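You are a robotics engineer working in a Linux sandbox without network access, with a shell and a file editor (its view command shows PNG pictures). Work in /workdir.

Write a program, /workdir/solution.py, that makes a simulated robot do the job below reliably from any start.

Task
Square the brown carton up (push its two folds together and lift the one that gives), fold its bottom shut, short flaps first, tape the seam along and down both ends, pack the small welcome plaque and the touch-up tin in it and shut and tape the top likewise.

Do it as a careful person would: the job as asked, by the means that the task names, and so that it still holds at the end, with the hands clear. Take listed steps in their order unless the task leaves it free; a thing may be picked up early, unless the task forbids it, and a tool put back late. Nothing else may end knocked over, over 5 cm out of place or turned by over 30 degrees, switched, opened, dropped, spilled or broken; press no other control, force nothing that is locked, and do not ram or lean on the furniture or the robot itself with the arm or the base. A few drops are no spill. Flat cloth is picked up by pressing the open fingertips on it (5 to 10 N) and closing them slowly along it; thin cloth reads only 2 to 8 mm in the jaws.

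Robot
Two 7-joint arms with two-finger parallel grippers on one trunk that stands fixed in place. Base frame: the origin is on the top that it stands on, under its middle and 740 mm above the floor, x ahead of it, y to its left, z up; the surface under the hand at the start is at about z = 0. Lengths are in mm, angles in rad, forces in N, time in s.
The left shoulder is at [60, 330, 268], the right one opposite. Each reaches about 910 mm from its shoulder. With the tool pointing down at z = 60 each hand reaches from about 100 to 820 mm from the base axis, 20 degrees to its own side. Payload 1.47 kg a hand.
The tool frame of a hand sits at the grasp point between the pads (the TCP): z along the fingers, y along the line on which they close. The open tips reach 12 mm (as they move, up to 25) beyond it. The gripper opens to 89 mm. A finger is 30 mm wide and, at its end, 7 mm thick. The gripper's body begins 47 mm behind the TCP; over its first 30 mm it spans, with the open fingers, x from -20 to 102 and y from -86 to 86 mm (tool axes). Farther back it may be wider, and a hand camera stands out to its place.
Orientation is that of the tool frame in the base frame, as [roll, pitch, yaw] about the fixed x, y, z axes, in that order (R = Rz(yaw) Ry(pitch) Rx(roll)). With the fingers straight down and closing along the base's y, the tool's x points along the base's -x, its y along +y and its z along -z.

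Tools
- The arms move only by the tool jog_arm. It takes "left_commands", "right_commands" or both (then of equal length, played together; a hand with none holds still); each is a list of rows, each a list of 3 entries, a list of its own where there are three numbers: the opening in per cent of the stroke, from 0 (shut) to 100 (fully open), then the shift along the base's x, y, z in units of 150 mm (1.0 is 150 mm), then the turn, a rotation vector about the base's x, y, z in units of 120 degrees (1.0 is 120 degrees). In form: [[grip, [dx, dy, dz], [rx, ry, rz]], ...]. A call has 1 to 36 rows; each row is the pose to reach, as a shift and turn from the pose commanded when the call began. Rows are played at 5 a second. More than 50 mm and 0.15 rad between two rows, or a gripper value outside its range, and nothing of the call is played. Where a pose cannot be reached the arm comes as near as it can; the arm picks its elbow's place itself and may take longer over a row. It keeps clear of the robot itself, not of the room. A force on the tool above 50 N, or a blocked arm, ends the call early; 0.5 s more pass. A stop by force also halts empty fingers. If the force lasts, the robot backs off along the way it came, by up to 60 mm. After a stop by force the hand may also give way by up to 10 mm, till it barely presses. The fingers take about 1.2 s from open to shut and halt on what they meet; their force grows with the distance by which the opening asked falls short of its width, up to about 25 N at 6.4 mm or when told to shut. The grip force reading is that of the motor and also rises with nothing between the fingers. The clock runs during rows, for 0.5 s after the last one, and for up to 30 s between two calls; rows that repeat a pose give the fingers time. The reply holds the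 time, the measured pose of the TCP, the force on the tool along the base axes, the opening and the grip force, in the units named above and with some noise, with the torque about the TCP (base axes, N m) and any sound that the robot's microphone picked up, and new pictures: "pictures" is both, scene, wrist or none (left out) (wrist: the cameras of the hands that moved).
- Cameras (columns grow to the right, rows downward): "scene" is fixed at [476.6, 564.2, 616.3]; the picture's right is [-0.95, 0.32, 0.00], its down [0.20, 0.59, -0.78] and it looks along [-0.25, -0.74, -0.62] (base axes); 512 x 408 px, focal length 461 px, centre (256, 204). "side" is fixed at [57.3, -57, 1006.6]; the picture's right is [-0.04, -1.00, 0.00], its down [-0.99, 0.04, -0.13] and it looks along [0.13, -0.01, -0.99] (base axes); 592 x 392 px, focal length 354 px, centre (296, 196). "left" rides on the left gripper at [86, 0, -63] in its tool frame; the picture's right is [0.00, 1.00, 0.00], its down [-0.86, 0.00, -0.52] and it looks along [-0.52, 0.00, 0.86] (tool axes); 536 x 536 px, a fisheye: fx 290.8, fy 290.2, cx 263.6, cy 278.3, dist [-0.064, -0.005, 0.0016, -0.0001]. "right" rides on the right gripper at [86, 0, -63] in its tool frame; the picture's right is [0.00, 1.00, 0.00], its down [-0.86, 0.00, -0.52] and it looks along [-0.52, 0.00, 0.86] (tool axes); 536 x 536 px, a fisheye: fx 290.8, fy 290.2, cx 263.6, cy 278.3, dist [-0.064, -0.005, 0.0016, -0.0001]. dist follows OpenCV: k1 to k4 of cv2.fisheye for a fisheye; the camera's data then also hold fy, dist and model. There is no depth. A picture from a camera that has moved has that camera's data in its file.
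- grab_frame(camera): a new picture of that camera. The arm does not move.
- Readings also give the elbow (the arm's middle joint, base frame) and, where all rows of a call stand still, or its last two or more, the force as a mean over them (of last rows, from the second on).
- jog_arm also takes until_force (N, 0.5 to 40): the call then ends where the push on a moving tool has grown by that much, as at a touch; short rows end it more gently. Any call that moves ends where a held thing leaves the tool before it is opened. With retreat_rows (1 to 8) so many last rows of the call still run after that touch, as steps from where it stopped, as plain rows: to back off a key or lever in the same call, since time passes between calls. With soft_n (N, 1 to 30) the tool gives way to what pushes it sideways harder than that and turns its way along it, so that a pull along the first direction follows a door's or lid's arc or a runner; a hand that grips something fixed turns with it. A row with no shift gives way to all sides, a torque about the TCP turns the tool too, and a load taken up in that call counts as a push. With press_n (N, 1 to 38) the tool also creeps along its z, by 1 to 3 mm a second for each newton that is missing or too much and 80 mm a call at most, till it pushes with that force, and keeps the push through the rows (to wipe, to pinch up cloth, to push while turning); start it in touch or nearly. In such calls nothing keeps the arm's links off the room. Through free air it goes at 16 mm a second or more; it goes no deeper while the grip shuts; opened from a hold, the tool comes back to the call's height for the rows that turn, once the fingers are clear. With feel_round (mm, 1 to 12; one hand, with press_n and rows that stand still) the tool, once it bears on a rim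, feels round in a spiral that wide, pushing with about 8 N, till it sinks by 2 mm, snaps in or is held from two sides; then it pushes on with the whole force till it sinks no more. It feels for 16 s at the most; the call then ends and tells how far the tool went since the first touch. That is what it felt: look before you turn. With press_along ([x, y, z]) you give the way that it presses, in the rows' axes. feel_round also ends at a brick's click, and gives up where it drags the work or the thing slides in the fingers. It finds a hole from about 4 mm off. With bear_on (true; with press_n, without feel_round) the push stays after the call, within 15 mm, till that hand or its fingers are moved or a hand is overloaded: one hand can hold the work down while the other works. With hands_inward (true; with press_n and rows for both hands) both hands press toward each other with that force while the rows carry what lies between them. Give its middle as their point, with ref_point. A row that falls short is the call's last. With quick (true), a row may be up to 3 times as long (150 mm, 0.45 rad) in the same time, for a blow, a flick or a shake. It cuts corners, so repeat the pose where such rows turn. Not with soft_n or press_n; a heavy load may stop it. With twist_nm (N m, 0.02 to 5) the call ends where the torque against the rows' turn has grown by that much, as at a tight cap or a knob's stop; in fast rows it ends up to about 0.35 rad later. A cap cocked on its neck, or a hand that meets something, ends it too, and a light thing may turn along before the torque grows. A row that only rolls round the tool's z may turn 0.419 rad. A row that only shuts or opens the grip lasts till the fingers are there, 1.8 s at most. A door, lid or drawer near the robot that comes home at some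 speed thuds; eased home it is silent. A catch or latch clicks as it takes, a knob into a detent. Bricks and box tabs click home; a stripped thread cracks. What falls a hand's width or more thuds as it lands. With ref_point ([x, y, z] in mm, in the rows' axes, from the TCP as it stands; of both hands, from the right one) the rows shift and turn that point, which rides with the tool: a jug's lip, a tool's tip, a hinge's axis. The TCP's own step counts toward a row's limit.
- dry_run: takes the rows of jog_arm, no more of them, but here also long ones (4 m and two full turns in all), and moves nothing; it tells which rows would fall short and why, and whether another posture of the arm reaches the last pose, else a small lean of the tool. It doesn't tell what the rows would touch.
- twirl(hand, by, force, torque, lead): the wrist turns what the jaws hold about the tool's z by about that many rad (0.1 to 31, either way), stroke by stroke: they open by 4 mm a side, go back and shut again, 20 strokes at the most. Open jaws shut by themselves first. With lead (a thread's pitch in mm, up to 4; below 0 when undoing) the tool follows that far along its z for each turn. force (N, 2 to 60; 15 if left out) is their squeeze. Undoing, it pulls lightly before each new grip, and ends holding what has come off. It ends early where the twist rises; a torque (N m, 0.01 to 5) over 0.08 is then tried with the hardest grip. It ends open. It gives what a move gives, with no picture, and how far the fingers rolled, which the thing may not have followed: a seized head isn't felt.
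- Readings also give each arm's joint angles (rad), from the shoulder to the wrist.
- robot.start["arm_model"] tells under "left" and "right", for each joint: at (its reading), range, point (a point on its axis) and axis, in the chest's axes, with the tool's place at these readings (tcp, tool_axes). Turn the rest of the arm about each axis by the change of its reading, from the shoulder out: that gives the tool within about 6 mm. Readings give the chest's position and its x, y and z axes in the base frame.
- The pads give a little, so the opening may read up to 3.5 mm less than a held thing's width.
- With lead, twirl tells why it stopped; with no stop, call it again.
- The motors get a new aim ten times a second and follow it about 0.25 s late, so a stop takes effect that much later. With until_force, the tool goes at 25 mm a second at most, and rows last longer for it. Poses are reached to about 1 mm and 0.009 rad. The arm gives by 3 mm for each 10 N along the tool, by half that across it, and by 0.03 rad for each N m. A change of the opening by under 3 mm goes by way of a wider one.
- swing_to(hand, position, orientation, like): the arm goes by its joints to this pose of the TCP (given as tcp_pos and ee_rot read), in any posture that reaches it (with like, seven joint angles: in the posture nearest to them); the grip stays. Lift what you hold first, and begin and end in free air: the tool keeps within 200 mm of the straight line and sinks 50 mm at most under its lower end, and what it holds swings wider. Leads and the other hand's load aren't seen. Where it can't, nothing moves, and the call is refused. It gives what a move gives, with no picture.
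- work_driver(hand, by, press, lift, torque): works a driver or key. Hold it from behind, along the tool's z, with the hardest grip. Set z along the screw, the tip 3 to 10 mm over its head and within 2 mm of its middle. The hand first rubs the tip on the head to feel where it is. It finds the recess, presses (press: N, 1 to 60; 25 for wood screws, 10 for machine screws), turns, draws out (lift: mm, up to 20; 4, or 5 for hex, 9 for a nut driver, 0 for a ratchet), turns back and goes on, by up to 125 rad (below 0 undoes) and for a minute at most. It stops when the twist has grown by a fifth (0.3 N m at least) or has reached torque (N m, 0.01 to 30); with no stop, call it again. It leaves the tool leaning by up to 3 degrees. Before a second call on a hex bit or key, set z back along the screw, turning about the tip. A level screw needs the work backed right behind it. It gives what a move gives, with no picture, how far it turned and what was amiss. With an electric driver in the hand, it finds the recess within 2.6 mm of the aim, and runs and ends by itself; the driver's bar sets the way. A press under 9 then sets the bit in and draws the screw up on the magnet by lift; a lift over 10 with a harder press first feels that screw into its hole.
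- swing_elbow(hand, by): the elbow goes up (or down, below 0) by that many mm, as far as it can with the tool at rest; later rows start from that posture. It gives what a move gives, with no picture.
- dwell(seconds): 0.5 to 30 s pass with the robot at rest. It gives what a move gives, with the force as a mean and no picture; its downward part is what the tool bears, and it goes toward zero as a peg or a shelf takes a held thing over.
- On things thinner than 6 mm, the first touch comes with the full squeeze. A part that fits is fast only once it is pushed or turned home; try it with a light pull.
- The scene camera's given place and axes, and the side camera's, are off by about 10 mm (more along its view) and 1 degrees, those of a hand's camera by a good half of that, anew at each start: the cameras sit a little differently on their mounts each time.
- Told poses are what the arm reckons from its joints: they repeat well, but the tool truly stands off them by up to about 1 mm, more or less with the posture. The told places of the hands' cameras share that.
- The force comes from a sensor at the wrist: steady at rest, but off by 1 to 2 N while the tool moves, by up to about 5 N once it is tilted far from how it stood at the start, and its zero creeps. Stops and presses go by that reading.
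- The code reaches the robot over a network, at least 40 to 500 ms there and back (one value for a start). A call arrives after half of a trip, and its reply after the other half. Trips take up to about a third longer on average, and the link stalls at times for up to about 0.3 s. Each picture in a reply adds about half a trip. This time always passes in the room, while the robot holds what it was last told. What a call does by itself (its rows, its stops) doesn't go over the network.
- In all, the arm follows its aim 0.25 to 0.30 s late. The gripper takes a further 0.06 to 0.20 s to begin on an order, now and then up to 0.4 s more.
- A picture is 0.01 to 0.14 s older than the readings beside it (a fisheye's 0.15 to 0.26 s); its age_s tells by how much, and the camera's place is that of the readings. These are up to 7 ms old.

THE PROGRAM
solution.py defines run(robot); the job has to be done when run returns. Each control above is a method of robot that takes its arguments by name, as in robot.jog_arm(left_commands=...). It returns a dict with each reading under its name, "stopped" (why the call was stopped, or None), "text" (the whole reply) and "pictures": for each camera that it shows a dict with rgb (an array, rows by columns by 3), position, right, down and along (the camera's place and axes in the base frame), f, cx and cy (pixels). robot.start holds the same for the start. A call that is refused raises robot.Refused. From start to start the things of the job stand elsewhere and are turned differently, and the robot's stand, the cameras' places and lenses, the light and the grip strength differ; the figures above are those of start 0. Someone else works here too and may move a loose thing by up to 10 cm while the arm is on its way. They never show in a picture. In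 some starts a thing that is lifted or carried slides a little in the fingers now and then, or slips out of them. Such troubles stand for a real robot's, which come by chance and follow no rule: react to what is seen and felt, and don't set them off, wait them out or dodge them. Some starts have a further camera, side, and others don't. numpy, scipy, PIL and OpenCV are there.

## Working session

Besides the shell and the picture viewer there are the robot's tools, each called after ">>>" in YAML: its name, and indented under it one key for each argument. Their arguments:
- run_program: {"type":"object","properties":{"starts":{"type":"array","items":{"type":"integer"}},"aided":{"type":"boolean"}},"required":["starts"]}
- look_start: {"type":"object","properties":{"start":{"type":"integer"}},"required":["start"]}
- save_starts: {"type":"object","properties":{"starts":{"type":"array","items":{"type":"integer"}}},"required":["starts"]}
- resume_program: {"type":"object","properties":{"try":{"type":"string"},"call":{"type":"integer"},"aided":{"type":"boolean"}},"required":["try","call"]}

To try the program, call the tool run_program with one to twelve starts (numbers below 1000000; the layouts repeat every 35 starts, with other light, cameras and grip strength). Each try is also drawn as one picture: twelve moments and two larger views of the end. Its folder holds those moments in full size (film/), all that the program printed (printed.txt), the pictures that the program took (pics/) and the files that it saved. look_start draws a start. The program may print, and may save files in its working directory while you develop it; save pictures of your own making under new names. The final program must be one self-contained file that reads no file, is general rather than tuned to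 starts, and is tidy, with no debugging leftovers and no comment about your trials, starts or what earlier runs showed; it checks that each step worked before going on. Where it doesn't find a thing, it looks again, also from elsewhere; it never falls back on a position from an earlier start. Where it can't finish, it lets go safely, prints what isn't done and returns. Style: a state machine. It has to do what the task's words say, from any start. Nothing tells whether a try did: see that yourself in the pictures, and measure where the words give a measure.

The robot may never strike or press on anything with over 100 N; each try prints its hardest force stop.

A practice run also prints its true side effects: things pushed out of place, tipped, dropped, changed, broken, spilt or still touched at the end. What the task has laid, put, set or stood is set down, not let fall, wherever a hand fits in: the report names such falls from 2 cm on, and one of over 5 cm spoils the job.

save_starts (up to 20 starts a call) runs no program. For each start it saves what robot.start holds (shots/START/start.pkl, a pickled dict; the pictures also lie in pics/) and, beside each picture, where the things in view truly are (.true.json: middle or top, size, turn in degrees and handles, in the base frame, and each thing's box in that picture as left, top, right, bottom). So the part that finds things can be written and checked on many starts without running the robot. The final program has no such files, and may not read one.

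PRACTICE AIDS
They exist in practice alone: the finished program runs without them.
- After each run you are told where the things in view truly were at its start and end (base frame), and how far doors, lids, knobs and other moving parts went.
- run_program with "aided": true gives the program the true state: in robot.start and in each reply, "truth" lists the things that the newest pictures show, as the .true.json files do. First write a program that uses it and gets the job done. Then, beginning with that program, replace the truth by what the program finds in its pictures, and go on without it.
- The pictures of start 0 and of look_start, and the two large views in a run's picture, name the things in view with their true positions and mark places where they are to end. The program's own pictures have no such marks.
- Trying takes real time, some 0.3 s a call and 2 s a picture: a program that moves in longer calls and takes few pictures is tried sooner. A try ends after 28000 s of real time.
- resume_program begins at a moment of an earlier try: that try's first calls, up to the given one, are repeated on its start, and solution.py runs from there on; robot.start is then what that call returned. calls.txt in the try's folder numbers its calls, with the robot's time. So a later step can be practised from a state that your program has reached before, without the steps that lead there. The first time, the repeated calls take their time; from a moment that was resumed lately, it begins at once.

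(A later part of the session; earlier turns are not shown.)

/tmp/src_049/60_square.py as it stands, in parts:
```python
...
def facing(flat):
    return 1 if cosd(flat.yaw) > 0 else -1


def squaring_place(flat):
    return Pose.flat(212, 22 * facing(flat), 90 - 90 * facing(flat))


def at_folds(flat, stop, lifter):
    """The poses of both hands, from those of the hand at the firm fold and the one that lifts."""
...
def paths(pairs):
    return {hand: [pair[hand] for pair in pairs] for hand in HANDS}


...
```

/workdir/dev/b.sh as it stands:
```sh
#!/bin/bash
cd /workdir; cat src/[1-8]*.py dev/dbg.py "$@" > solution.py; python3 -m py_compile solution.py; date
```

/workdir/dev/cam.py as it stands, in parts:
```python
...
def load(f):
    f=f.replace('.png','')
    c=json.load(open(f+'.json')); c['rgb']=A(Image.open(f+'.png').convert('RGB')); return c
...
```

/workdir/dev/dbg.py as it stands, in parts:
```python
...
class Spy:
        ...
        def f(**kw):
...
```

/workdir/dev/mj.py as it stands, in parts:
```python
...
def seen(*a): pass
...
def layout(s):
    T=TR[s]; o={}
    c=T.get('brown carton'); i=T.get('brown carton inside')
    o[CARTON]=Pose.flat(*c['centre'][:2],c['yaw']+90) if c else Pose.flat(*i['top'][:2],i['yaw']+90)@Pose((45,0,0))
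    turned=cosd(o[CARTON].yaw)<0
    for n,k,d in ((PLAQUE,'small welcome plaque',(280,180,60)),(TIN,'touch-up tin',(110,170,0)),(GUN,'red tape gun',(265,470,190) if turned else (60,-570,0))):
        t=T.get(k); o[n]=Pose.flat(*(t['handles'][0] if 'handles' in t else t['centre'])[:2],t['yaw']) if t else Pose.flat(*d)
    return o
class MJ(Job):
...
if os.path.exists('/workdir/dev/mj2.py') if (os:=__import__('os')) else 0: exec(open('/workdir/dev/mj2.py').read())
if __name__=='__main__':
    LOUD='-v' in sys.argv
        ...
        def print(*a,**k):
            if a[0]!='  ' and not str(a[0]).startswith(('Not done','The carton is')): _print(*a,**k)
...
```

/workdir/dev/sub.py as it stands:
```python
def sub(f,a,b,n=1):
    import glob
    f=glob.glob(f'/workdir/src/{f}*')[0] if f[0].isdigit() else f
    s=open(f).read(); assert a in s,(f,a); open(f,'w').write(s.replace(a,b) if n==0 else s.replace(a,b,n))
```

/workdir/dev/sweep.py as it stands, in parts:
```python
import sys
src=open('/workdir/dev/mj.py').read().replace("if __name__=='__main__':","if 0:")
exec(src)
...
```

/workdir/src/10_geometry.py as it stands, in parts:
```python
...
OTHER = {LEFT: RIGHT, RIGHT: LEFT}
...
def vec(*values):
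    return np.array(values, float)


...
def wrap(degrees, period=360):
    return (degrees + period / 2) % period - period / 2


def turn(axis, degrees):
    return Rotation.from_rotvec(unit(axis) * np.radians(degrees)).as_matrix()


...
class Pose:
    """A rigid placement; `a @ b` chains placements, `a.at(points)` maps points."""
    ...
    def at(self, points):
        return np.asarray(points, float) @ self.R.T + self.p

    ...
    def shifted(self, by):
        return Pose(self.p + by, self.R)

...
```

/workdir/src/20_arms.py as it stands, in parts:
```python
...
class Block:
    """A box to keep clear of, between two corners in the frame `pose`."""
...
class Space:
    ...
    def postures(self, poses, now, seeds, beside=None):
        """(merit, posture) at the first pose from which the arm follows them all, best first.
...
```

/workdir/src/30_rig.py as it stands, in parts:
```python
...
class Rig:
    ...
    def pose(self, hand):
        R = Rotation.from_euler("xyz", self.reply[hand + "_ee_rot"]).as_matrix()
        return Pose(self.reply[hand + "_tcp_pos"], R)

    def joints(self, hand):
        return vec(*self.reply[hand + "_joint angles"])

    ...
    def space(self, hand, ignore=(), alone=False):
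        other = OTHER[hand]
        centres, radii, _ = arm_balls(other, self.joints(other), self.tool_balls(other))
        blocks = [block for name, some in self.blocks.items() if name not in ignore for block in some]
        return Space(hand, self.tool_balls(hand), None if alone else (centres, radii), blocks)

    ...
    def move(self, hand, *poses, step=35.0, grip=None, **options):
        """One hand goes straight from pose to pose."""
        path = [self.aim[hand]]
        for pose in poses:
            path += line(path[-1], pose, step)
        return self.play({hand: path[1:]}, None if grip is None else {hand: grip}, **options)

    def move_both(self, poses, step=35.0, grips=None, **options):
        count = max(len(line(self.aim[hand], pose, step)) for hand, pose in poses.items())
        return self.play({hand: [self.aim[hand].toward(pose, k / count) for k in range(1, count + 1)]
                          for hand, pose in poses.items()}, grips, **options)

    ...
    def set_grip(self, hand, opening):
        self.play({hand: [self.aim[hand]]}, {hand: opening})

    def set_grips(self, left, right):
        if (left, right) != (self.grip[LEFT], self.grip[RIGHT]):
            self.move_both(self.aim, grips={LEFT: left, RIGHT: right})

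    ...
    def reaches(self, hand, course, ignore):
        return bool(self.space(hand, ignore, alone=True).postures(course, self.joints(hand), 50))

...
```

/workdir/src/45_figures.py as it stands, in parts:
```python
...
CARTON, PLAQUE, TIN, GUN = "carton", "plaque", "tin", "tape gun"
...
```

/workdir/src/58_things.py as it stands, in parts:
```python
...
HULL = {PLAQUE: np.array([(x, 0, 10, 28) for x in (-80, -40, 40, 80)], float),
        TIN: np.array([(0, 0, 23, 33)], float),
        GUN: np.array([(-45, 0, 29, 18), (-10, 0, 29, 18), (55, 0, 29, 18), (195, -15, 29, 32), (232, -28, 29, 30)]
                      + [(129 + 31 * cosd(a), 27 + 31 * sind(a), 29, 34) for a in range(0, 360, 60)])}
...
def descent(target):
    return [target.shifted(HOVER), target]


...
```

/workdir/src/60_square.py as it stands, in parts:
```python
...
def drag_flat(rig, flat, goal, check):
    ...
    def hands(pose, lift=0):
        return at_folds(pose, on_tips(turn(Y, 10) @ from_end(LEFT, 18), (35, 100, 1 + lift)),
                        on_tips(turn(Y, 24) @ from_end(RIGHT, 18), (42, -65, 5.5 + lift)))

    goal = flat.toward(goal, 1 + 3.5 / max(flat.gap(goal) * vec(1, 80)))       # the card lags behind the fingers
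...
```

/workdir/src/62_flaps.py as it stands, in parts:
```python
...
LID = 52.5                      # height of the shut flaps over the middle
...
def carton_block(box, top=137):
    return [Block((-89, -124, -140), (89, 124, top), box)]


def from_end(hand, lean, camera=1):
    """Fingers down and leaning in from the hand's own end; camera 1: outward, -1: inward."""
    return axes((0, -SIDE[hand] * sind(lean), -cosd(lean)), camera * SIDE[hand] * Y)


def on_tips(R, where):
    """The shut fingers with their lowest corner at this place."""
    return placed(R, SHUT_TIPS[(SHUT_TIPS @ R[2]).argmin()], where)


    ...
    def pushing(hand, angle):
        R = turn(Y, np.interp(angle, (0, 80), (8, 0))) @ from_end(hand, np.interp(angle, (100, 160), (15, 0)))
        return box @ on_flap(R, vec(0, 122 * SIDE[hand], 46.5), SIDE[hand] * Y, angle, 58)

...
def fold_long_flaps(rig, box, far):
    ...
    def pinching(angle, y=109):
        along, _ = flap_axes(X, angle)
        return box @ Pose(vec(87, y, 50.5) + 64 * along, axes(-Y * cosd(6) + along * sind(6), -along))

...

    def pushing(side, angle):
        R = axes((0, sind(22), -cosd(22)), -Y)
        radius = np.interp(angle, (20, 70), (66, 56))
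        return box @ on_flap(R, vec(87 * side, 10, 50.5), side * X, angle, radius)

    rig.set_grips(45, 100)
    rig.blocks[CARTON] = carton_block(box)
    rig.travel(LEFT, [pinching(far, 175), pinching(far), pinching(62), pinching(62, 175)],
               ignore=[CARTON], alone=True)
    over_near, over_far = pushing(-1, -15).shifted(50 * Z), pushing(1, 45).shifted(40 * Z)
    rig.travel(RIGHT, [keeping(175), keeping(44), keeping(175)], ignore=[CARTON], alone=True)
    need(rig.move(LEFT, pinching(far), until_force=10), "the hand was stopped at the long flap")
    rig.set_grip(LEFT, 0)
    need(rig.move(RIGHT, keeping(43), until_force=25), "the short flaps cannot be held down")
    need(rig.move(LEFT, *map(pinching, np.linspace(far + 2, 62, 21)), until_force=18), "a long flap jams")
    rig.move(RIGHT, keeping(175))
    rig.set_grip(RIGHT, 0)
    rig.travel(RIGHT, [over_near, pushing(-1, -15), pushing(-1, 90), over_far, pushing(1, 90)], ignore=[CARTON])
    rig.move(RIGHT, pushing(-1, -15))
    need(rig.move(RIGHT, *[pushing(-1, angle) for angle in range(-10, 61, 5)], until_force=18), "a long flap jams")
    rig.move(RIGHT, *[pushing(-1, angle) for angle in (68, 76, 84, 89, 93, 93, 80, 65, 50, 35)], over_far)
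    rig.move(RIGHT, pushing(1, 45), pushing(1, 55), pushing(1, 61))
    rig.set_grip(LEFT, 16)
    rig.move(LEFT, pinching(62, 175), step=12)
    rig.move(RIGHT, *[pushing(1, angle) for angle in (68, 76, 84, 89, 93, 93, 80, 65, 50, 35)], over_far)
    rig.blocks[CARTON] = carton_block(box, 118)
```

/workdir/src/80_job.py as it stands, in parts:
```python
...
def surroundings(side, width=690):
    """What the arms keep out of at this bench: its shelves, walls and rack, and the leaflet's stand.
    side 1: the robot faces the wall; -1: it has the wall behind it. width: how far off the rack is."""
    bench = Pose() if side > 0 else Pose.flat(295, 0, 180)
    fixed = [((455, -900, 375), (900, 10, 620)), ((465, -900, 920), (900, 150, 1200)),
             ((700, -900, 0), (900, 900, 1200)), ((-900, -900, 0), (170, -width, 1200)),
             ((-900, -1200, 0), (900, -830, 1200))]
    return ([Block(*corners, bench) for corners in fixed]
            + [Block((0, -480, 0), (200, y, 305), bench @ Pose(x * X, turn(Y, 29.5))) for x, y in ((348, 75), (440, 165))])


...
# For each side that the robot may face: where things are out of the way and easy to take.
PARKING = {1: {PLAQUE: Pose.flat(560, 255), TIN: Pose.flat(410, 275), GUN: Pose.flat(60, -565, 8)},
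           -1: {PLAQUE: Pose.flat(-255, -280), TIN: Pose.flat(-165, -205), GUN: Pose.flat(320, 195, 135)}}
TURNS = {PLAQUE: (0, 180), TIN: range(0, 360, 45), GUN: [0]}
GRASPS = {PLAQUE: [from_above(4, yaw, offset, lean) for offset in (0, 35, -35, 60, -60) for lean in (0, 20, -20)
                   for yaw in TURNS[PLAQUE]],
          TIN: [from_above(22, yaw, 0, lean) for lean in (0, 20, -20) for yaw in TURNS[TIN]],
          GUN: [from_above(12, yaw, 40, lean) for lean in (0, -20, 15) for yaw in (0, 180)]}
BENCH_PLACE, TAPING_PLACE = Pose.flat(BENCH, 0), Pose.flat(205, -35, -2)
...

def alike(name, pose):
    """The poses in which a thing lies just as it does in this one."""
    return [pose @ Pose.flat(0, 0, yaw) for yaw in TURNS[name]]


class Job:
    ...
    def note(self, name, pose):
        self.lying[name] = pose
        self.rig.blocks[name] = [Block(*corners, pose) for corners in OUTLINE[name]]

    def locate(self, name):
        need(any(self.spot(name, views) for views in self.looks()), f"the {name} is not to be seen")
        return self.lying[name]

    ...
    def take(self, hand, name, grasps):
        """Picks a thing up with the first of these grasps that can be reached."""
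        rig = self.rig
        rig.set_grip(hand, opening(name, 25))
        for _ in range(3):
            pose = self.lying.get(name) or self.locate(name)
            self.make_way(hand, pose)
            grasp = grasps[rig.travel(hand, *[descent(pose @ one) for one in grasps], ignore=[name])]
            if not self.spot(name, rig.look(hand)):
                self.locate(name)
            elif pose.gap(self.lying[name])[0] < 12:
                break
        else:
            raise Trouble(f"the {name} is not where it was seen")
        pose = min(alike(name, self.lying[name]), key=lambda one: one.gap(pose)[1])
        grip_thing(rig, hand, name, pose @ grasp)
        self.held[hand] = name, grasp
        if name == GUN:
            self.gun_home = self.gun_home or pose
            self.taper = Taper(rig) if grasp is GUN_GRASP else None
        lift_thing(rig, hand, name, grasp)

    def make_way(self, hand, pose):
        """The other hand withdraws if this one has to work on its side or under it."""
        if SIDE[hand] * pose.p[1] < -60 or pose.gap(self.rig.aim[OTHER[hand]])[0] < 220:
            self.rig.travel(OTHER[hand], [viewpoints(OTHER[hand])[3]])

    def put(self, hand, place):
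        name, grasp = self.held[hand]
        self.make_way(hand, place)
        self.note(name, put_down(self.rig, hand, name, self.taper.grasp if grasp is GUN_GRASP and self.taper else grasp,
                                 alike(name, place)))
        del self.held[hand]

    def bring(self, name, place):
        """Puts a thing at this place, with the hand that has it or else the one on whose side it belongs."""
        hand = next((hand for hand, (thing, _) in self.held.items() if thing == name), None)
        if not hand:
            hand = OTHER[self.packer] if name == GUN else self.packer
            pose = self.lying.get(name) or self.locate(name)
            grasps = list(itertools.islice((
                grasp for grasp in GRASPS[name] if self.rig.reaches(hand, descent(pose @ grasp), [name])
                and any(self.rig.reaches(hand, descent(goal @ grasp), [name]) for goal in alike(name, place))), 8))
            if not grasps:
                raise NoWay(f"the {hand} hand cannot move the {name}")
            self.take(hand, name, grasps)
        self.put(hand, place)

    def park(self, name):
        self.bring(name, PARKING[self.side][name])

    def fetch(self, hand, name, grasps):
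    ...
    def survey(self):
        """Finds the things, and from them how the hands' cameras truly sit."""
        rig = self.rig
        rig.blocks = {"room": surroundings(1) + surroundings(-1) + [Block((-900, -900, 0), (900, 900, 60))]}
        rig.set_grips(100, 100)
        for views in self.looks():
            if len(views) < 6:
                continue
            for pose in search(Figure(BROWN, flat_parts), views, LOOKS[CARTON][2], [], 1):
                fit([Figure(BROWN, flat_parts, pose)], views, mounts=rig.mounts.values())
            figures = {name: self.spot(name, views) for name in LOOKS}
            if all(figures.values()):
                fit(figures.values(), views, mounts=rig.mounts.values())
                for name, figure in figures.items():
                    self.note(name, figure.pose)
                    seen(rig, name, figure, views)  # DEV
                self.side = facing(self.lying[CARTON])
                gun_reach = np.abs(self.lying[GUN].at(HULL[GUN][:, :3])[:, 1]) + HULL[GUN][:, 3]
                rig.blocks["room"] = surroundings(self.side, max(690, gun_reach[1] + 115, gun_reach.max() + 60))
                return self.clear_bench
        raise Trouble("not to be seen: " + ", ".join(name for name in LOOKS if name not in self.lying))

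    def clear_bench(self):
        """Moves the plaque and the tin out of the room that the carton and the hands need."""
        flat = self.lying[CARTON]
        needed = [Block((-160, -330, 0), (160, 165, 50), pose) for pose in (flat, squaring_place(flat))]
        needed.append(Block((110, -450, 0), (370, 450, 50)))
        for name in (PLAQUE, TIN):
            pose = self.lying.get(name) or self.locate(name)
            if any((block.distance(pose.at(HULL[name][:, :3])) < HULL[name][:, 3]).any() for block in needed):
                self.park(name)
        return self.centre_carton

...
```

```bash
cd /workdir && export OMP_NUM_THREADS=1 && cat > /tmp/t.py <<'E'
import sys
src=open('/workdir/dev/mj.py').read().replace("if __name__=='__main__':","if 0:")
exec(src)
LOUD=False
j=MJ(7); j.survey()
rig=j.rig; rig.set_grips(0,0)
for n in (PLAQUE,TIN,GUN,CARTON): rig.blocks.pop(n)
flats=[layout(n)[CARTON] for n in range(35) if n not in(16,27)]
print(np.array([(*f.p[:2],f.yaw) for f in flats]).T.round())
for fy,lean,x,y in ((24,18,42,-65),(28,15,42,-65),(28,12,42,-65),(32,15,42,-65)):
    res=[]
    for flat in flats:
        def hands(pose, lift=0):
            s=turn(Z,-pose.yaw)
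            return at_folds(pose, on_tips(s@turn(Y, 10) @ from_end(LEFT, 18), (35, 100, 1 + lift)), on_tips(s@turn(Y, fy) @ from_end(RIGHT, lean), (x, y, 5.5 + lift)))
        c=paths([hands(flat,80),hands(flat),hands(squaring_place(flat))]); r=[]
        for h in (RIGHT,LEFT):
            sp=rig.space(h,alone=True); sp.postures(c[h],rig.joints(h),60,c[OTHER[h]]); r+=sp.report[0][:2]
        res.append(r)
    res=np.array(res); print(fy,lean,*[np.sort(res[:,k])[:4] for k in range(4)])
E
python3 /tmp/t.py
```

```text
[[ 138.  138.  198.  192.  148.  148.  184.  168.  191.  170.  176.  182.  148.  141.  195.  211.  137.  148.  148.  133.  199.  150.  219.  137.  167.  162.  147.  137.  210.  180.  148.  168.
   148.]
 [-147.  -58. -117.  -76. -129. -137. -103.  -89. -122. -155. -103. -113. -137. -143.  -87. -180.  -80. -137.  -87. -150. -173.  -55. -154.  -57. -135.  -36.  -72. -136. -229.  -55. -137. -151.
  -137.]
 [   4.   -4.    3.  -16.    5.    0.    6.  -22.    5.   -9.  -23.   18.    0.   13.   10.   -5.  -11.    0.    0.    1.  -15.   -8.  -24.   -7.  -16.  -17.   10.   10.    2.   31.    0.   -3.
     0.]]
24 18 [0.1  0.13 0.15 0.15] [39. 40. 40. 40.] [0.24 0.26 0.26 0.26] [28. 38. 40. 40.]
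28 15 [0.19 0.22 0.23 0.23] [32. 32. 32. 32.] [0.24 0.26 0.26 0.26] [28. 38. 40. 40.]
28 12 [0.2  0.23 0.25 0.25] [26. 32. 32. 32.] [0.24 0.26 0.26 0.26] [28. 38. 40. 40.]
32 15 [0.25 0.28 0.29 0.29] [22. 22. 23. 23.] [0.24 0.26 0.26 0.26] [28. 38. 40. 40.]
```

```bash
cd /workdir && export OMP_NUM_THREADS=1 && python3 - <<'E'
exec(open('dev/sub.py').read())
sub('60','''        return at_folds(pose, on_tips(turn(Y, 10) @ from_end(LEFT, 18), (35, 100, 1 + lift)),
                        on_tips(turn(Y, 24) @ from_end(RIGHT, 18), (42, -65, 5.5 + lift)))
''','''        ahead = turn(Z, -facing(flat) * wrap(pose.yaw, 180))
        return at_folds(pose, on_tips(ahead @ turn(Y, 10) @ from_end(LEFT, 18), (35, 100, 1 + lift)),
                        on_tips(ahead @ turn(Y, 27) @ from_end(RIGHT, 16), (42, -65, 5.5 + lift)))
''')
sub('62','''vec(87, y, 50.5) + 64 * along''','''vec(87, y, 50.5) + 69 * along''')
sub('62','''    rig.move(RIGHT, pushing(1, 45), pushing(1, 55), pushing(1, 61))
    rig.set_grip(LEFT, 16)
    rig.move(LEFT, pinching(62, 175), step=12)
    rig.move(RIGHT, *[pushing(1, angle) for angle in (68, 76, 84, 89, 93, 93, 80, 65, 50, 35)], over_far)
''','''    rig.move(RIGHT, pushing(1, 45), pushing(1, 55))
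    rig.move_both({LEFT: pinching(66), RIGHT: pushing(1, 66)}, step=4)
    rig.move_both({LEFT: pinching(66), RIGHT: pushing(1, 70)}, step=1, grips={LEFT: 23})
    rig.move(LEFT, pinching(66, 175), step=12)
    rig.move(RIGHT, *[pushing(1, angle) for angle in (76, 84, 89, 93, 93, 80, 65, 50, 35)], over_far)
''')
sub('62','''pinching(62), pinching(62, 175)]''','''pinching(66), pinching(66, 175)]''')
E
cat > /tmp/t.py <<'E'
import sys
src=open('/workdir/dev/mj.py').read().replace("if __name__=='__main__':","if 0:")
exec(src)
LOUD=False
j=MJ(7); j.survey()
rig=j.rig; rig.set_grips(86,86)
for n in (PLAQUE,TIN,GUN,CARTON): rig.blocks.pop(n)
rig.blocks[CARTON]=carton_block(BENCH_PLACE.shifted(LID*Z))
name,yaw={'p':(PLAQUE,0),'q':(PLAQUE,90),'t':(TIN,0)}[sys.argv[1]]
ys=range(310,60,-30); print(name,yaw,list(ys))
for x in range(600,280,-40):
    row=[]
    for y in ys:
        P=Pose.flat(x,y,yaw); sp=rig.space(LEFT,alone=True)
        m=max([a[0] for g in GRASPS[name][:len(TURNS[name])] for a in sp.postures(descent(P@g),rig.joints(LEFT),40)[:1]]+[-9])
        row.append('%4.1f'%m if m>-9 else '  + ' if any(rig.reaches(LEFT,descent(P@g),[]) for g in GRASPS[name]) else '  - ')
    print(x,*row)
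E
(python3 /tmp/t.py p; python3 /tmp/t.py q) > /tmp/o1 & python3 /tmp/t.py t > /tmp/o2; wait; cat /tmp/o1 /tmp/o2
```

```text
plaque 0 [310, 280, 250, 220, 190, 160, 130, 100, 70]
600  2.7  2.6  1.3   -    -    -    -    -    - 
560  2.9  2.8  1.3   -    -    -    -    -    - 
520  3.0  2.8  1.3   -    -    -    -    -    - 
480  3.0  2.9  1.4   +    +    +    -    -    - 
440  3.1  3.1  2.7  1.4   +    +    -    -    - 
400  3.1  3.1  3.1  3.0  2.9  1.4   -    -    - 
360  3.1  3.1  3.1  2.4  1.5   +    -    -    - 
320  2.6  2.7  2.8  1.8   +    +    -    -    - 
plaque 90 [310, 280, 250, 220, 190, 160, 130, 100, 70]
600  2.2  1.9  1.7   +    +    +    -    -    - 
560  3.1  2.7  1.7   +    +    +    -    -    - 
520  3.1  2.7  1.7   +    +    +    -    -    - 
480  3.1  2.7  2.1  1.0   +    +    +    -    - 
440  3.1  3.1  2.8  2.7  1.4   +    +    -    - 
400  3.1  3.1  3.1  3.1  1.6   +    +    -    - 
360  3.0  3.0  2.5  2.4  1.5   +    +    +    - 
320  2.5  2.6  2.0  1.7   +    +    +    +    - 
tin 0 [310, 280, 250, 220, 190, 160, 130, 100, 70]
600  3.1  2.9  1.9   +    -    -    -    -    - 
560  3.6  3.3  2.1   +    -    -    -    -    - 
520  3.6  3.6  2.4   +    +    -    -    -    - 
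480  3.6  3.6  2.4  1.5   +    -    -    -    - 
440  3.7  3.7  3.3  2.9  1.7  1.3   -    -    - 
400  3.7  3.7  3.6  3.5  3.0  1.5   +    -    - 
360  3.6  3.6  3.6  2.9  1.7   +    +    -    - 
320  3.1  3.2  3.2  2.6  1.3   +    -    -    - 
```

```bash
cd /workdir && export OMP_NUM_THREADS=1 && cat > /tmp/t.py <<'E'
import pickle,cv2,numpy as np
gx,gy=np.meshgrid(np.arange(780,-120,-4),np.arange(520,-100,-4),indexing='ij')
P=np.stack([gx,gy,0*gx],-1).astype(float); ims=[]
for s in range(35):
    st=pickle.load(open(f'/workdir/shots/{s}/start.pkl','rb'))['pictures']
    p=st.get('side') or st['scene']
    d=P-p['position']; z=d@np.array(p['along']); u=p['cx']+p['f']*(d@np.array(p['right']))/z; v=p['cy']+p['f']*(d@np.array(p['down']))/z
    im=cv2.remap(np.asarray(p['rgb'],np.uint8),np.float32(u),np.float32(v),1)[...,::-1].copy()
    c=(520-330)//4; im[::6,c]=(0,0,255); cv2.putText(im,str(s),(2,12),0,.5,(0,255,255)); ims.append(im)
ims.append(0*im)
cv2.imwrite('/tmp/a.png',np.vstack([np.hstack(ims[k:k+12]) for k in (0,12,24)]))
E
python3 /tmp/t.py
```

```text
(no output)
```

View /tmp/a.png

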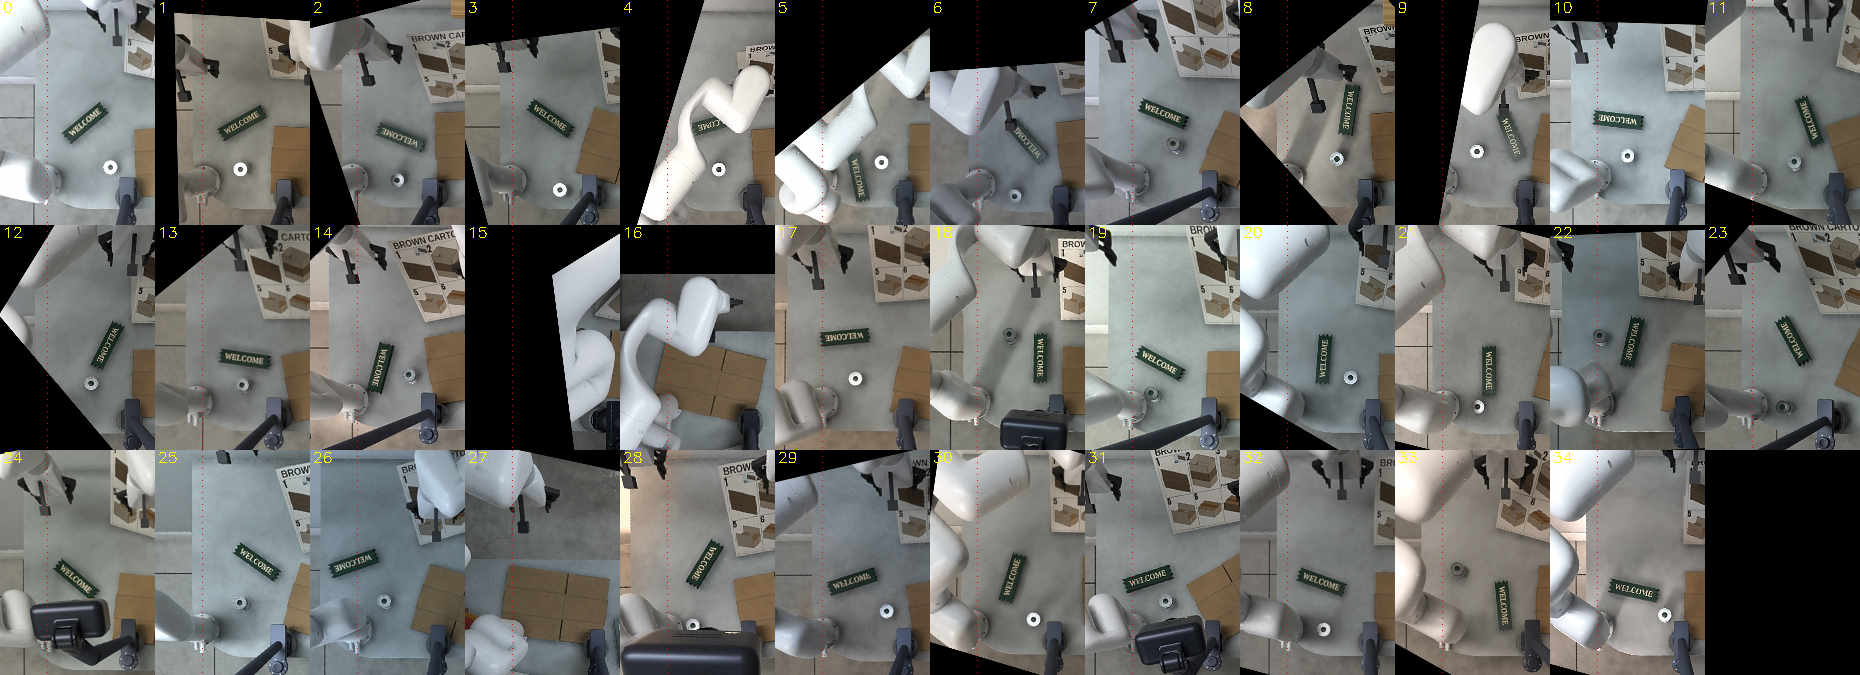

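```bash
cd /workdir && export OMP_NUM_THREADS=1 && python3 - <<'E'
exec(open('dev/sub.py').read())
sub('80','''    return ([Block(*corners, bench) for corners in fixed]
            + [Block((0, -480, 0), (200, y, 305), bench @ Pose(x * X, turn(Y, 29.5))) for x, y in ((348, 75), (440, 165))])
''','''    stand, end = (Block((0, -480, 0), (200, y, 305), bench @ Pose(x * X, turn(Y, 29.5)))
                  for x, y in ((348, 75), (440, 165)))
    return {("room", side): [Block(*corners, bench) for corners in fixed] + [stand], ("doubtful", side): [end]}
''')
sub('80','''PARKING = {1: {PLAQUE: Pose.flat(560, 255), TIN: Pose.flat(410, 275), GUN: Pose.flat(60, -565, 8)},
           -1: {PLAQUE: Pose.flat(-255, -280), TIN: Pose.flat(-165, -205), GUN: Pose.flat(320, 195, 135)}}
''','''PARKING = {1: {PLAQUE: [(460, 305), (540, 305), (600, 305)], TIN: [(400, 212), (400, 300)], GUN: [(60, -565, 8)]},
           -1: {PLAQUE: [(-255, -280), (-285, -280)], TIN: [(-165, -200)], GUN: [(320, 195, 135)]}}
''')
sub('80','''def alike(name, pose):
    """The poses in which a thing lies just as it does in this one."""
    return [pose @ Pose.flat(0, 0, yaw) for yaw in TURNS[name]]
''','''def alike(name, *poses):
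    """The poses in which a thing lies just as it does in one of these."""
    return [pose @ Pose.flat(0, 0, yaw) for pose in poses for yaw in TURNS[name]]


def distance(name, pose, blocks):
    """How far a thing in this pose stays from the blocks."""
    return min([(block.distance(pose.at(HULL[name][:, :3])) - HULL[name][:, 3]).min() for block in blocks] + [np.inf])
''')
sub('80','''    def put(self, hand, place):
        name, grasp = self.held[hand]
        self.make_way(hand, place)
''','''    def put(self, hand, *places):
        name, grasp = self.held[hand]
        self.make_way(hand, places[0])
''')
sub('80','''                                 alike(name, place)))''','''                                 alike(name, *places)))''')
sub('80','''    def bring(self, name, place):
        """Puts a thing at this place, with''','''    def bring(self, name, *places):
        """Puts a thing at one of these places, with''')
sub('80','''for goal in alike(name, place))), 8))
            if not grasps:
''','''for goal in alike(name, *places))), 8))
            if not grasps:
                self.rig.blocks.pop(("doubtful", self.side), None)
''')
sub('80','''        self.put(hand, place)

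    def park(self, name):
        self.bring(name, PARKING[self.side][name])
''','''        self.put(hand, *places)

    def park(self, name):
        others = [block for other in (PLAQUE, TIN) if other != name for block in self.rig.blocks.get(other, [])]
        places = [Pose.flat(*place) for place in PARKING[self.side][name]]
        self.bring(name, *[place for place in places if distance(name, place, others) > 15] or places)
''')
sub('80','''        rig.blocks = {"room": surroundings(1) + surroundings(-1) + [Block((-900, -900, 0), (900, 900, 60))]}
''','''        rig.blocks = {**surroundings(1), **surroundings(-1), "unseen": [Block((-900, -900, 0), (900, 900, 60))]}
''')
sub('80','''                for name, figure in figures.items():
                    self.note(name, figure.pose)
                    seen(rig, name, figure, views)  # DEV
                self.side = facing(self.lying[CARTON])
                gun_reach = np.abs(self.lying[GUN].at(HULL[GUN][:, :3])[:, 1]) + HULL[GUN][:, 3]
                rig.blocks["room"] = surroundings(self.side, max(690, gun_reach[1] + 115, gun_reach.max() + 60))
''','''                self.side = facing(figures[CARTON].pose)
                gun_reach = np.abs(figures[GUN].pose.at(HULL[GUN][:, :3])[:, 1]) + HULL[GUN][:, 3]
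                rig.blocks = surroundings(self.side, max(690, gun_reach[1] + 115, gun_reach.max() + 60))
                for name, figure in figures.items():
                    self.note(name, figure.pose)
                    seen(rig, name, figure, views)  # DEV
''')
sub('80','''            pose = self.lying.get(name) or self.locate(name)
            if any((block.distance(pose.at(HULL[name][:, :3])) < HULL[name][:, 3]).any() for block in needed):
''','''            if distance(name, self.lying.get(name) or self.locate(name), needed) < 0:
''')
sub('80','''Block((110, -450, 0), (370, 450, 50))''','''Block((110, -450, 0), (345, 450, 50))''')
E
dev/b.sh dev/full.py; (python3 dev/mj.py 0 16 7 22 3 > /tmp/o1 2>&1 &  python3 dev/mj.py 0 27 33 18 31 > /tmp/o2 2>&1; wait; cat /tmp/o1 /tmp/o2)
```

```text
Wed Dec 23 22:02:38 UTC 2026
start 16 ended in inspect_tape top calls 457 swings 228 carried 514 cpu 53
start 7 ended in inspect_tape top calls 332 swings 141 carried 513 cpu 29
start 22 ended in inspect_tape top calls 335 swings 144 carried 504 cpu 19
start 3 ended in inspect_tape top calls 330 swings 139 carried 492 cpu 19
tack (top): the left arm finds no way to [297. 218. 138.]
start 27 ended in tack top calls 379 swings 187 carried 499 cpu 40
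start 33 ended in inspect_tape top calls 331 swings 140 carried 513 cpu 21
start 18 ended in inspect_tape top calls 330 swings 139 carried 497 cpu 18
start 31 ended in inspect_tape top calls 337 swings 146 carried 486 cpu 26
```

>>> run_program:
  starts: [1062,1063,1064,1065,1066,1067,1068,1069,1070,1071,1072,1073]
  aided: true

```text
start 1062: the program ran to its end; ended at 984 s after 478 calls; force stops 0; side effects: none; picture: runs/054_start1062/film.png
truly, at the start (base frame, mm): brown carton middle [148.0, -137.0, 2.0], turned -90.0 degrees; small welcome plaque middle [299.0, 84.0, 10.0], turned 153.0 degrees; brown carton inside top [103.0, -137.0, 89.0], turned -90.0 degrees; touch-up tin middle [141.0, 149.0, 23.0], turned -99.0 degrees; carton leaflet middle [488.0, -222.0, 133.0], turned -90.0 degrees; brown carton back top flap middle [242.0, -307.0, 12.0], turned to 0.0 degrees (shut 90.0, open 0.0); brown carton left top flap middle [238.0, -102.0, 9.0], turned to 0.0 degrees (shut 90.0, open 0.0); brown carton front top flap middle [242.0, -137.0, 2.0], turned to 0.0 degrees (shut 90.0, open 0.0); brown carton back wall middle [148.0, -307.0, 12.0], turned to 178.0 degrees (shut 90.0, open 0.0); brown carton left wall middle [148.0, -102.0, 9.0], turned to 2.0 degrees (shut 90.0, open 0.0); red tape gun middle [168.0, -582.0, 29.0], turned 0.0 degrees
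truly, at the end (base frame, mm): brown carton middle [292.0, -40.0, 52.0], turned -92.0 degrees; small welcome plaque middle [151.0, -30.0, 17.0], turned 88.0 degrees; brown carton inside top [205.0, -37.0, 8.0], turned -92.0 degrees; touch-up tin middle [210.0, -47.0, 28.0], turned -101.0 degrees; brown carton right top flap middle [202.0, -115.0, 99.0], turned to 89.9 degrees (shut 90.0, open 0.0); brown carton front top flap middle [249.0, -39.0, 103.0], turned to 89.9 degrees (shut 90.0, open 0.0); brown carton left top flap middle [208.0, 42.0, 99.0], turned to 89.9 degrees (shut 90.0, open 0.0); brown carton back top flap middle [162.0, -35.0, 103.0], turned to 90.1 degrees (shut 90.0, open 0.0); brown carton right wall middle [200.0, -159.0, 52.0], turned to 90.0 degrees (shut 90.0, open 0.0); brown carton left wall middle [210.0, 85.0, 52.0], turned to 90.0 degrees (shut 90.0, open 0.0); carton leaflet middle [488.0, -222.0, 133.0], turned -90.0 degrees; brown carton back wall middle [119.0, -33.0, 52.0], turned to 90.0 degrees (shut 90.0, open 0.0); brown carton left bottom flap middle [208.0, 42.0, 5.0], turned to 89.8 degrees (shut 90.0, open 0.0); brown carton front bottom flap middle [249.0, -39.0, 2.0], turned to 90.0 degrees (shut 90.0, open 0.0); brown carton back bottom flap middle [162.0, -35.0, 2.0], turned to 90.0 degrees (shut 90.0, open 0.0)
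truly, parts that move: brown carton back top flap turns from 90 (shut) to 0 (open) degrees: 0 at the start, 0 to 90.3 on the way, 90.1 at the end; brown carton left top flap turns from 90 (shut) to 0 (open) degrees: 0 at the start, 0 to 135 on the way, 89.9 at the end; brown carton front top flap turns from 90 (shut) to 0 (open) degrees: 0 at the start, -0.1 to 90.3 on the way, 89.9 at the end; brown carton back wall turns from 90 (shut) to 0 (open) degrees: 178 at the start, 71.2 to 178 on the way, 90 at the end; brown carton left wall turns from 90 (shut) to 0 (open) degrees: 2 at the start, 2 to 108.8 on the way, 90 at the end; brown carton left bottom flap turns from 90 (shut) to 0 (open) degrees: 0 at the start, 0 to 138.5 on the way, 89.8 at the end; brown carton front bottom flap turns from 90 (shut) to 0 (open) degrees: 0 at the start, -1.5 to 90.3 on the way, 90 at the end; brown carton back bottom flap turns from 90 (shut) to 0 (open) degrees: 0 at the start, -1.2 to 90.3 on the way, 90 at the end
pack_tin (top): the tin has slipped out of the hand
The carton is packed and taped.

start 1063: the program ran to its end; ended at 972 s after 463 calls; force stops 0; side effects: none; picture: runs/054_start1063/film.png
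truly, at the start (base frame, mm): brown carton middle [141.0, -143.0, 2.0], turned -77.0 degrees; small welcome plaque middle [232.0, 139.0, 10.0], turned -98.0 degrees; brown carton inside top [97.0, -153.0, 89.0], turned -77.0 degrees; touch-up tin middle [125.0, 137.0, 23.0], turned -21.0 degrees; carton leaflet middle [495.0, -140.0, 133.0], turned -89.0 degrees; brown carton back top flap middle [269.0, -289.0, 12.0], turned to 0.0 degrees (shut 90.0, open 0.0); brown carton back wall middle [178.0, -309.0, 12.0], turned to 178.0 degrees (shut 90.0, open 0.0); brown carton left top flap middle [221.0, -89.0, 9.0], turned to 0.0 degrees (shut 90.0, open 0.0); brown carton front top flap middle [232.0, -123.0, 2.0], turned to 0.0 degrees (shut 90.0, open 0.0); red tape gun middle [189.0, -538.0, 29.0], turned 21.0 degrees; brown carton back bottom flap middle [86.0, -329.0, 12.0], turned to 0.0 degrees (shut 90.0, open 0.0); brown carton left wall middle [133.0, -109.0, 9.0], turned to 2.0 degrees (shut 90.0, open 0.0)
truly, at the end (base frame, mm): brown carton middle [292.0, -42.0, 52.0], turned -92.0 degrees; small welcome plaque middle [150.0, -30.0, 17.0], turned -92.0 degrees; brown carton inside top [205.0, -38.0, 8.0], turned -92.0 degrees; touch-up tin middle [209.0, -49.0, 27.0], turned -28.0 degrees; brown carton right top flap middle [202.0, -117.0, 99.0], turned to 89.9 degrees (shut 90.0, open 0.0); brown carton front top flap middle [248.0, -40.0, 103.0], turned to 89.9 degrees (shut 90.0, open 0.0); brown carton left top flap middle [208.0, 40.0, 99.0], turned to 89.9 degrees (shut 90.0, open 0.0); brown carton back top flap middle [161.0, -37.0, 103.0], turned to 90.1 degrees (shut 90.0, open 0.0); brown carton right wall middle [200.0, -160.0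, 52.0], turned to 89.8 degrees (shut 90.0, open 0.0); brown carton left wall middle [209.0, 84.0, 52.0], turned to 89.8 degrees (shut 90.0, open 0.0); carton leaflet middle [495.0, -140.0, 133.0], turned -89.0 degrees; brown carton back wall middle [118.0, -35.0, 52.0], turned to 90.2 degrees (shut 90.0, open 0.0); brown carton front bottom flap middle [248.0, -40.0, 2.0], turned to 90.0 degrees (shut 90.0, open 0.0); brown carton left bottom flap middle [208.0, 40.0, 5.0], turned to 89.8 degrees (shut 90.0, open 0.0); brown carton back bottom flap middle [161.0, -37.0, 2.0], turned to 90.0 degrees (shut 90.0, open 0.0)
truly, parts that move: brown carton back top flap turns from 90 (shut) to 0 (open) degrees: 0 at the start, -0.2 to 90.3 on the way, 90.1 at the end; brown carton back wall turns from 90 (shut) to 0 (open) degrees: 178 at the start, 71 to 178 on the way, 90.2 at the end; brown carton left top flap turns from 90 (shut) to 0 (open) degrees: 0 at the start, 0 to 135.8 on the way, 89.9 at the end; brown carton front top flap turns from 90 (shut) to 0 (open) degrees: 0 at the start, 0 to 90.3 on the way, 89.9 at the end; brown carton back bottom flap turns from 90 (shut) to 0 (open) degrees: 0 at the start, -2.3 to 90.3 on the way, 90 at the end; brown carton left wall turns from 90 (shut) to 0 (open) degrees: 2 at the start, 2 to 109 on the way, 89.8 at the end; brown carton left bottom flap turns from 90 (shut) to 0 (open) degrees: 0 at the start, 0 to 142 on the way, 89.8 at the end; brown carton front bottom flap turns from 90 (shut) to 0 (open) degrees: 0 at the start, -1.5 to 90.3 on the way, 90 at the end
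The carton is packed and taped.

start 1064: the program ran to its end; ended at 973 s after 456 calls; force stops 0; side effects: none; picture: runs/054_start1064/film.png
truly, at the start (base frame, mm): brown carton middle [195.0, -87.0, 2.0], turned -80.0 degrees; small welcome plaque middle [187.0, 219.0, 10.0], turned 165.0 degrees; brown carton inside top [151.0, -94.0, 89.0], turned -80.0 degrees; touch-up tin middle [153.0, 96.0, 23.0], turned 12.0 degrees; carton leaflet middle [509.0, -139.0, 133.0], turned -78.0 degrees; brown carton back top flap middle [316.0, -238.0, 12.0], turned to 0.0 degrees (shut 90.0, open 0.0); brown carton front top flap middle [287.0, -71.0, 2.0], turned to 0.0 degrees (shut 90.0, open 0.0); brown carton left top flap middle [278.0, -37.0, 9.0], turned to 0.0 degrees (shut 90.0, open 0.0); brown carton back wall middle [224.0, -254.0, 12.0], turned to 178.0 degrees (shut 90.0, open 0.0); brown carton left wall middle [189.0, -52.0, 9.0], turned to 2.0 degrees (shut 90.0, open 0.0); brown carton back bottom flap middle [131.0, -270.0, 12.0], turned to 0.0 degrees (shut 90.0, open 0.0); brown carton front bottom flap middle [102.0, -103.0, 2.0], turned to 0.0 degrees (shut 90.0, open 0.0); brown carton left bottom flap middle [100.0, -68.0, 9.0], turned to 0.0 degrees (shut 90.0, open 0.0)
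truly, at the end (base frame, mm): brown carton middle [292.0, -40.0, 52.0], turned -92.0 degrees; small welcome plaque middle [150.0, -26.0, 17.0], turned 89.0 degrees; brown carton inside top [205.0, -37.0, 8.0], turned -92.0 degrees; touch-up tin middle [209.0, -47.0, 27.0], turned 55.0 degrees; brown carton right top flap middle [202.0, -115.0, 99.0], turned to 89.9 degrees (shut 90.0, open 0.0); brown carton front top flap middle [249.0, -38.0, 103.0], turned to 89.8 degrees (shut 90.0, open 0.0); brown carton left top flap middle [209.0, 42.0, 99.0], turned to 89.9 degrees (shut 90.0, open 0.0); brown carton back top flap middle [162.0, -34.0, 103.0], turned to 90.1 degrees (shut 90.0, open 0.0); brown carton right wall middle [200.0, -158.0, 52.0], turned to 90.0 degrees (shut 90.0, open 0.0); brown carton left wall middle [210.0, 85.0, 52.0], turned to 90.0 degrees (shut 90.0, open 0.0); brown carton back wall middle [118.0, -33.0, 52.0], turned to 90.0 degrees (shut 90.0, open 0.0); carton leaflet middle [509.0, -139.0, 133.0], turned -78.0 degrees; brown carton left bottom flap middle [209.0, 42.0, 5.0], turned to 89.8 degrees (shut 90.0, open 0.0); brown carton front bottom flap middle [249.0, -38.0, 2.0], turned to 90.0 degrees (shut 90.0, open 0.0); brown carton back bottom flap middle [162.0, -34.0, 2.0], turned to 90.0 degrees (shut 90.0, open 0.0)
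truly, parts that move: brown carton back top flap turns from 90 (shut) to 0 (open) degrees: 0 at the start, 0 to 90.3 on the way, 90.1 at the end; brown carton front top flap turns from 90 (shut) to 0 (open) degrees: 0 at the start, 0 to 90.3 on the way, 89.8 at the end; brown carton left top flap turns from 90 (shut) to 0 (open) degrees: 0 at the start, 0 to 134.9 on the way, 89.9 at the end; brown carton back wall turns from 90 (shut) to 0 (open) degrees: 178 at the start, 71.2 to 178 on the way, 90 at the end; brown carton left wall turns from 90 (shut) to 0 (open) degrees: 2 at the start, 2 to 108.8 on the way, 90 at the end; brown carton back bottom flap turns from 90 (shut) to 0 (open) degrees: 0 at the start, -1.9 to 90.3 on the way, 90 at the end; brown carton front bottom flap turns from 90 (shut) to 0 (open) degrees: 0 at the start, -1.5 to 90.3 on the way, 90 at the end; brown carton left bottom flap turns from 90 (shut) to 0 (open) degrees: 0 at the start, 0 to 141.3 on the way, 89.8 at the end
The carton is packed and taped.

start 1065: the program ran to its end; ended at 895 s after 459 calls; force stops 0; side effects: none; picture: runs/054_start1065/film.png
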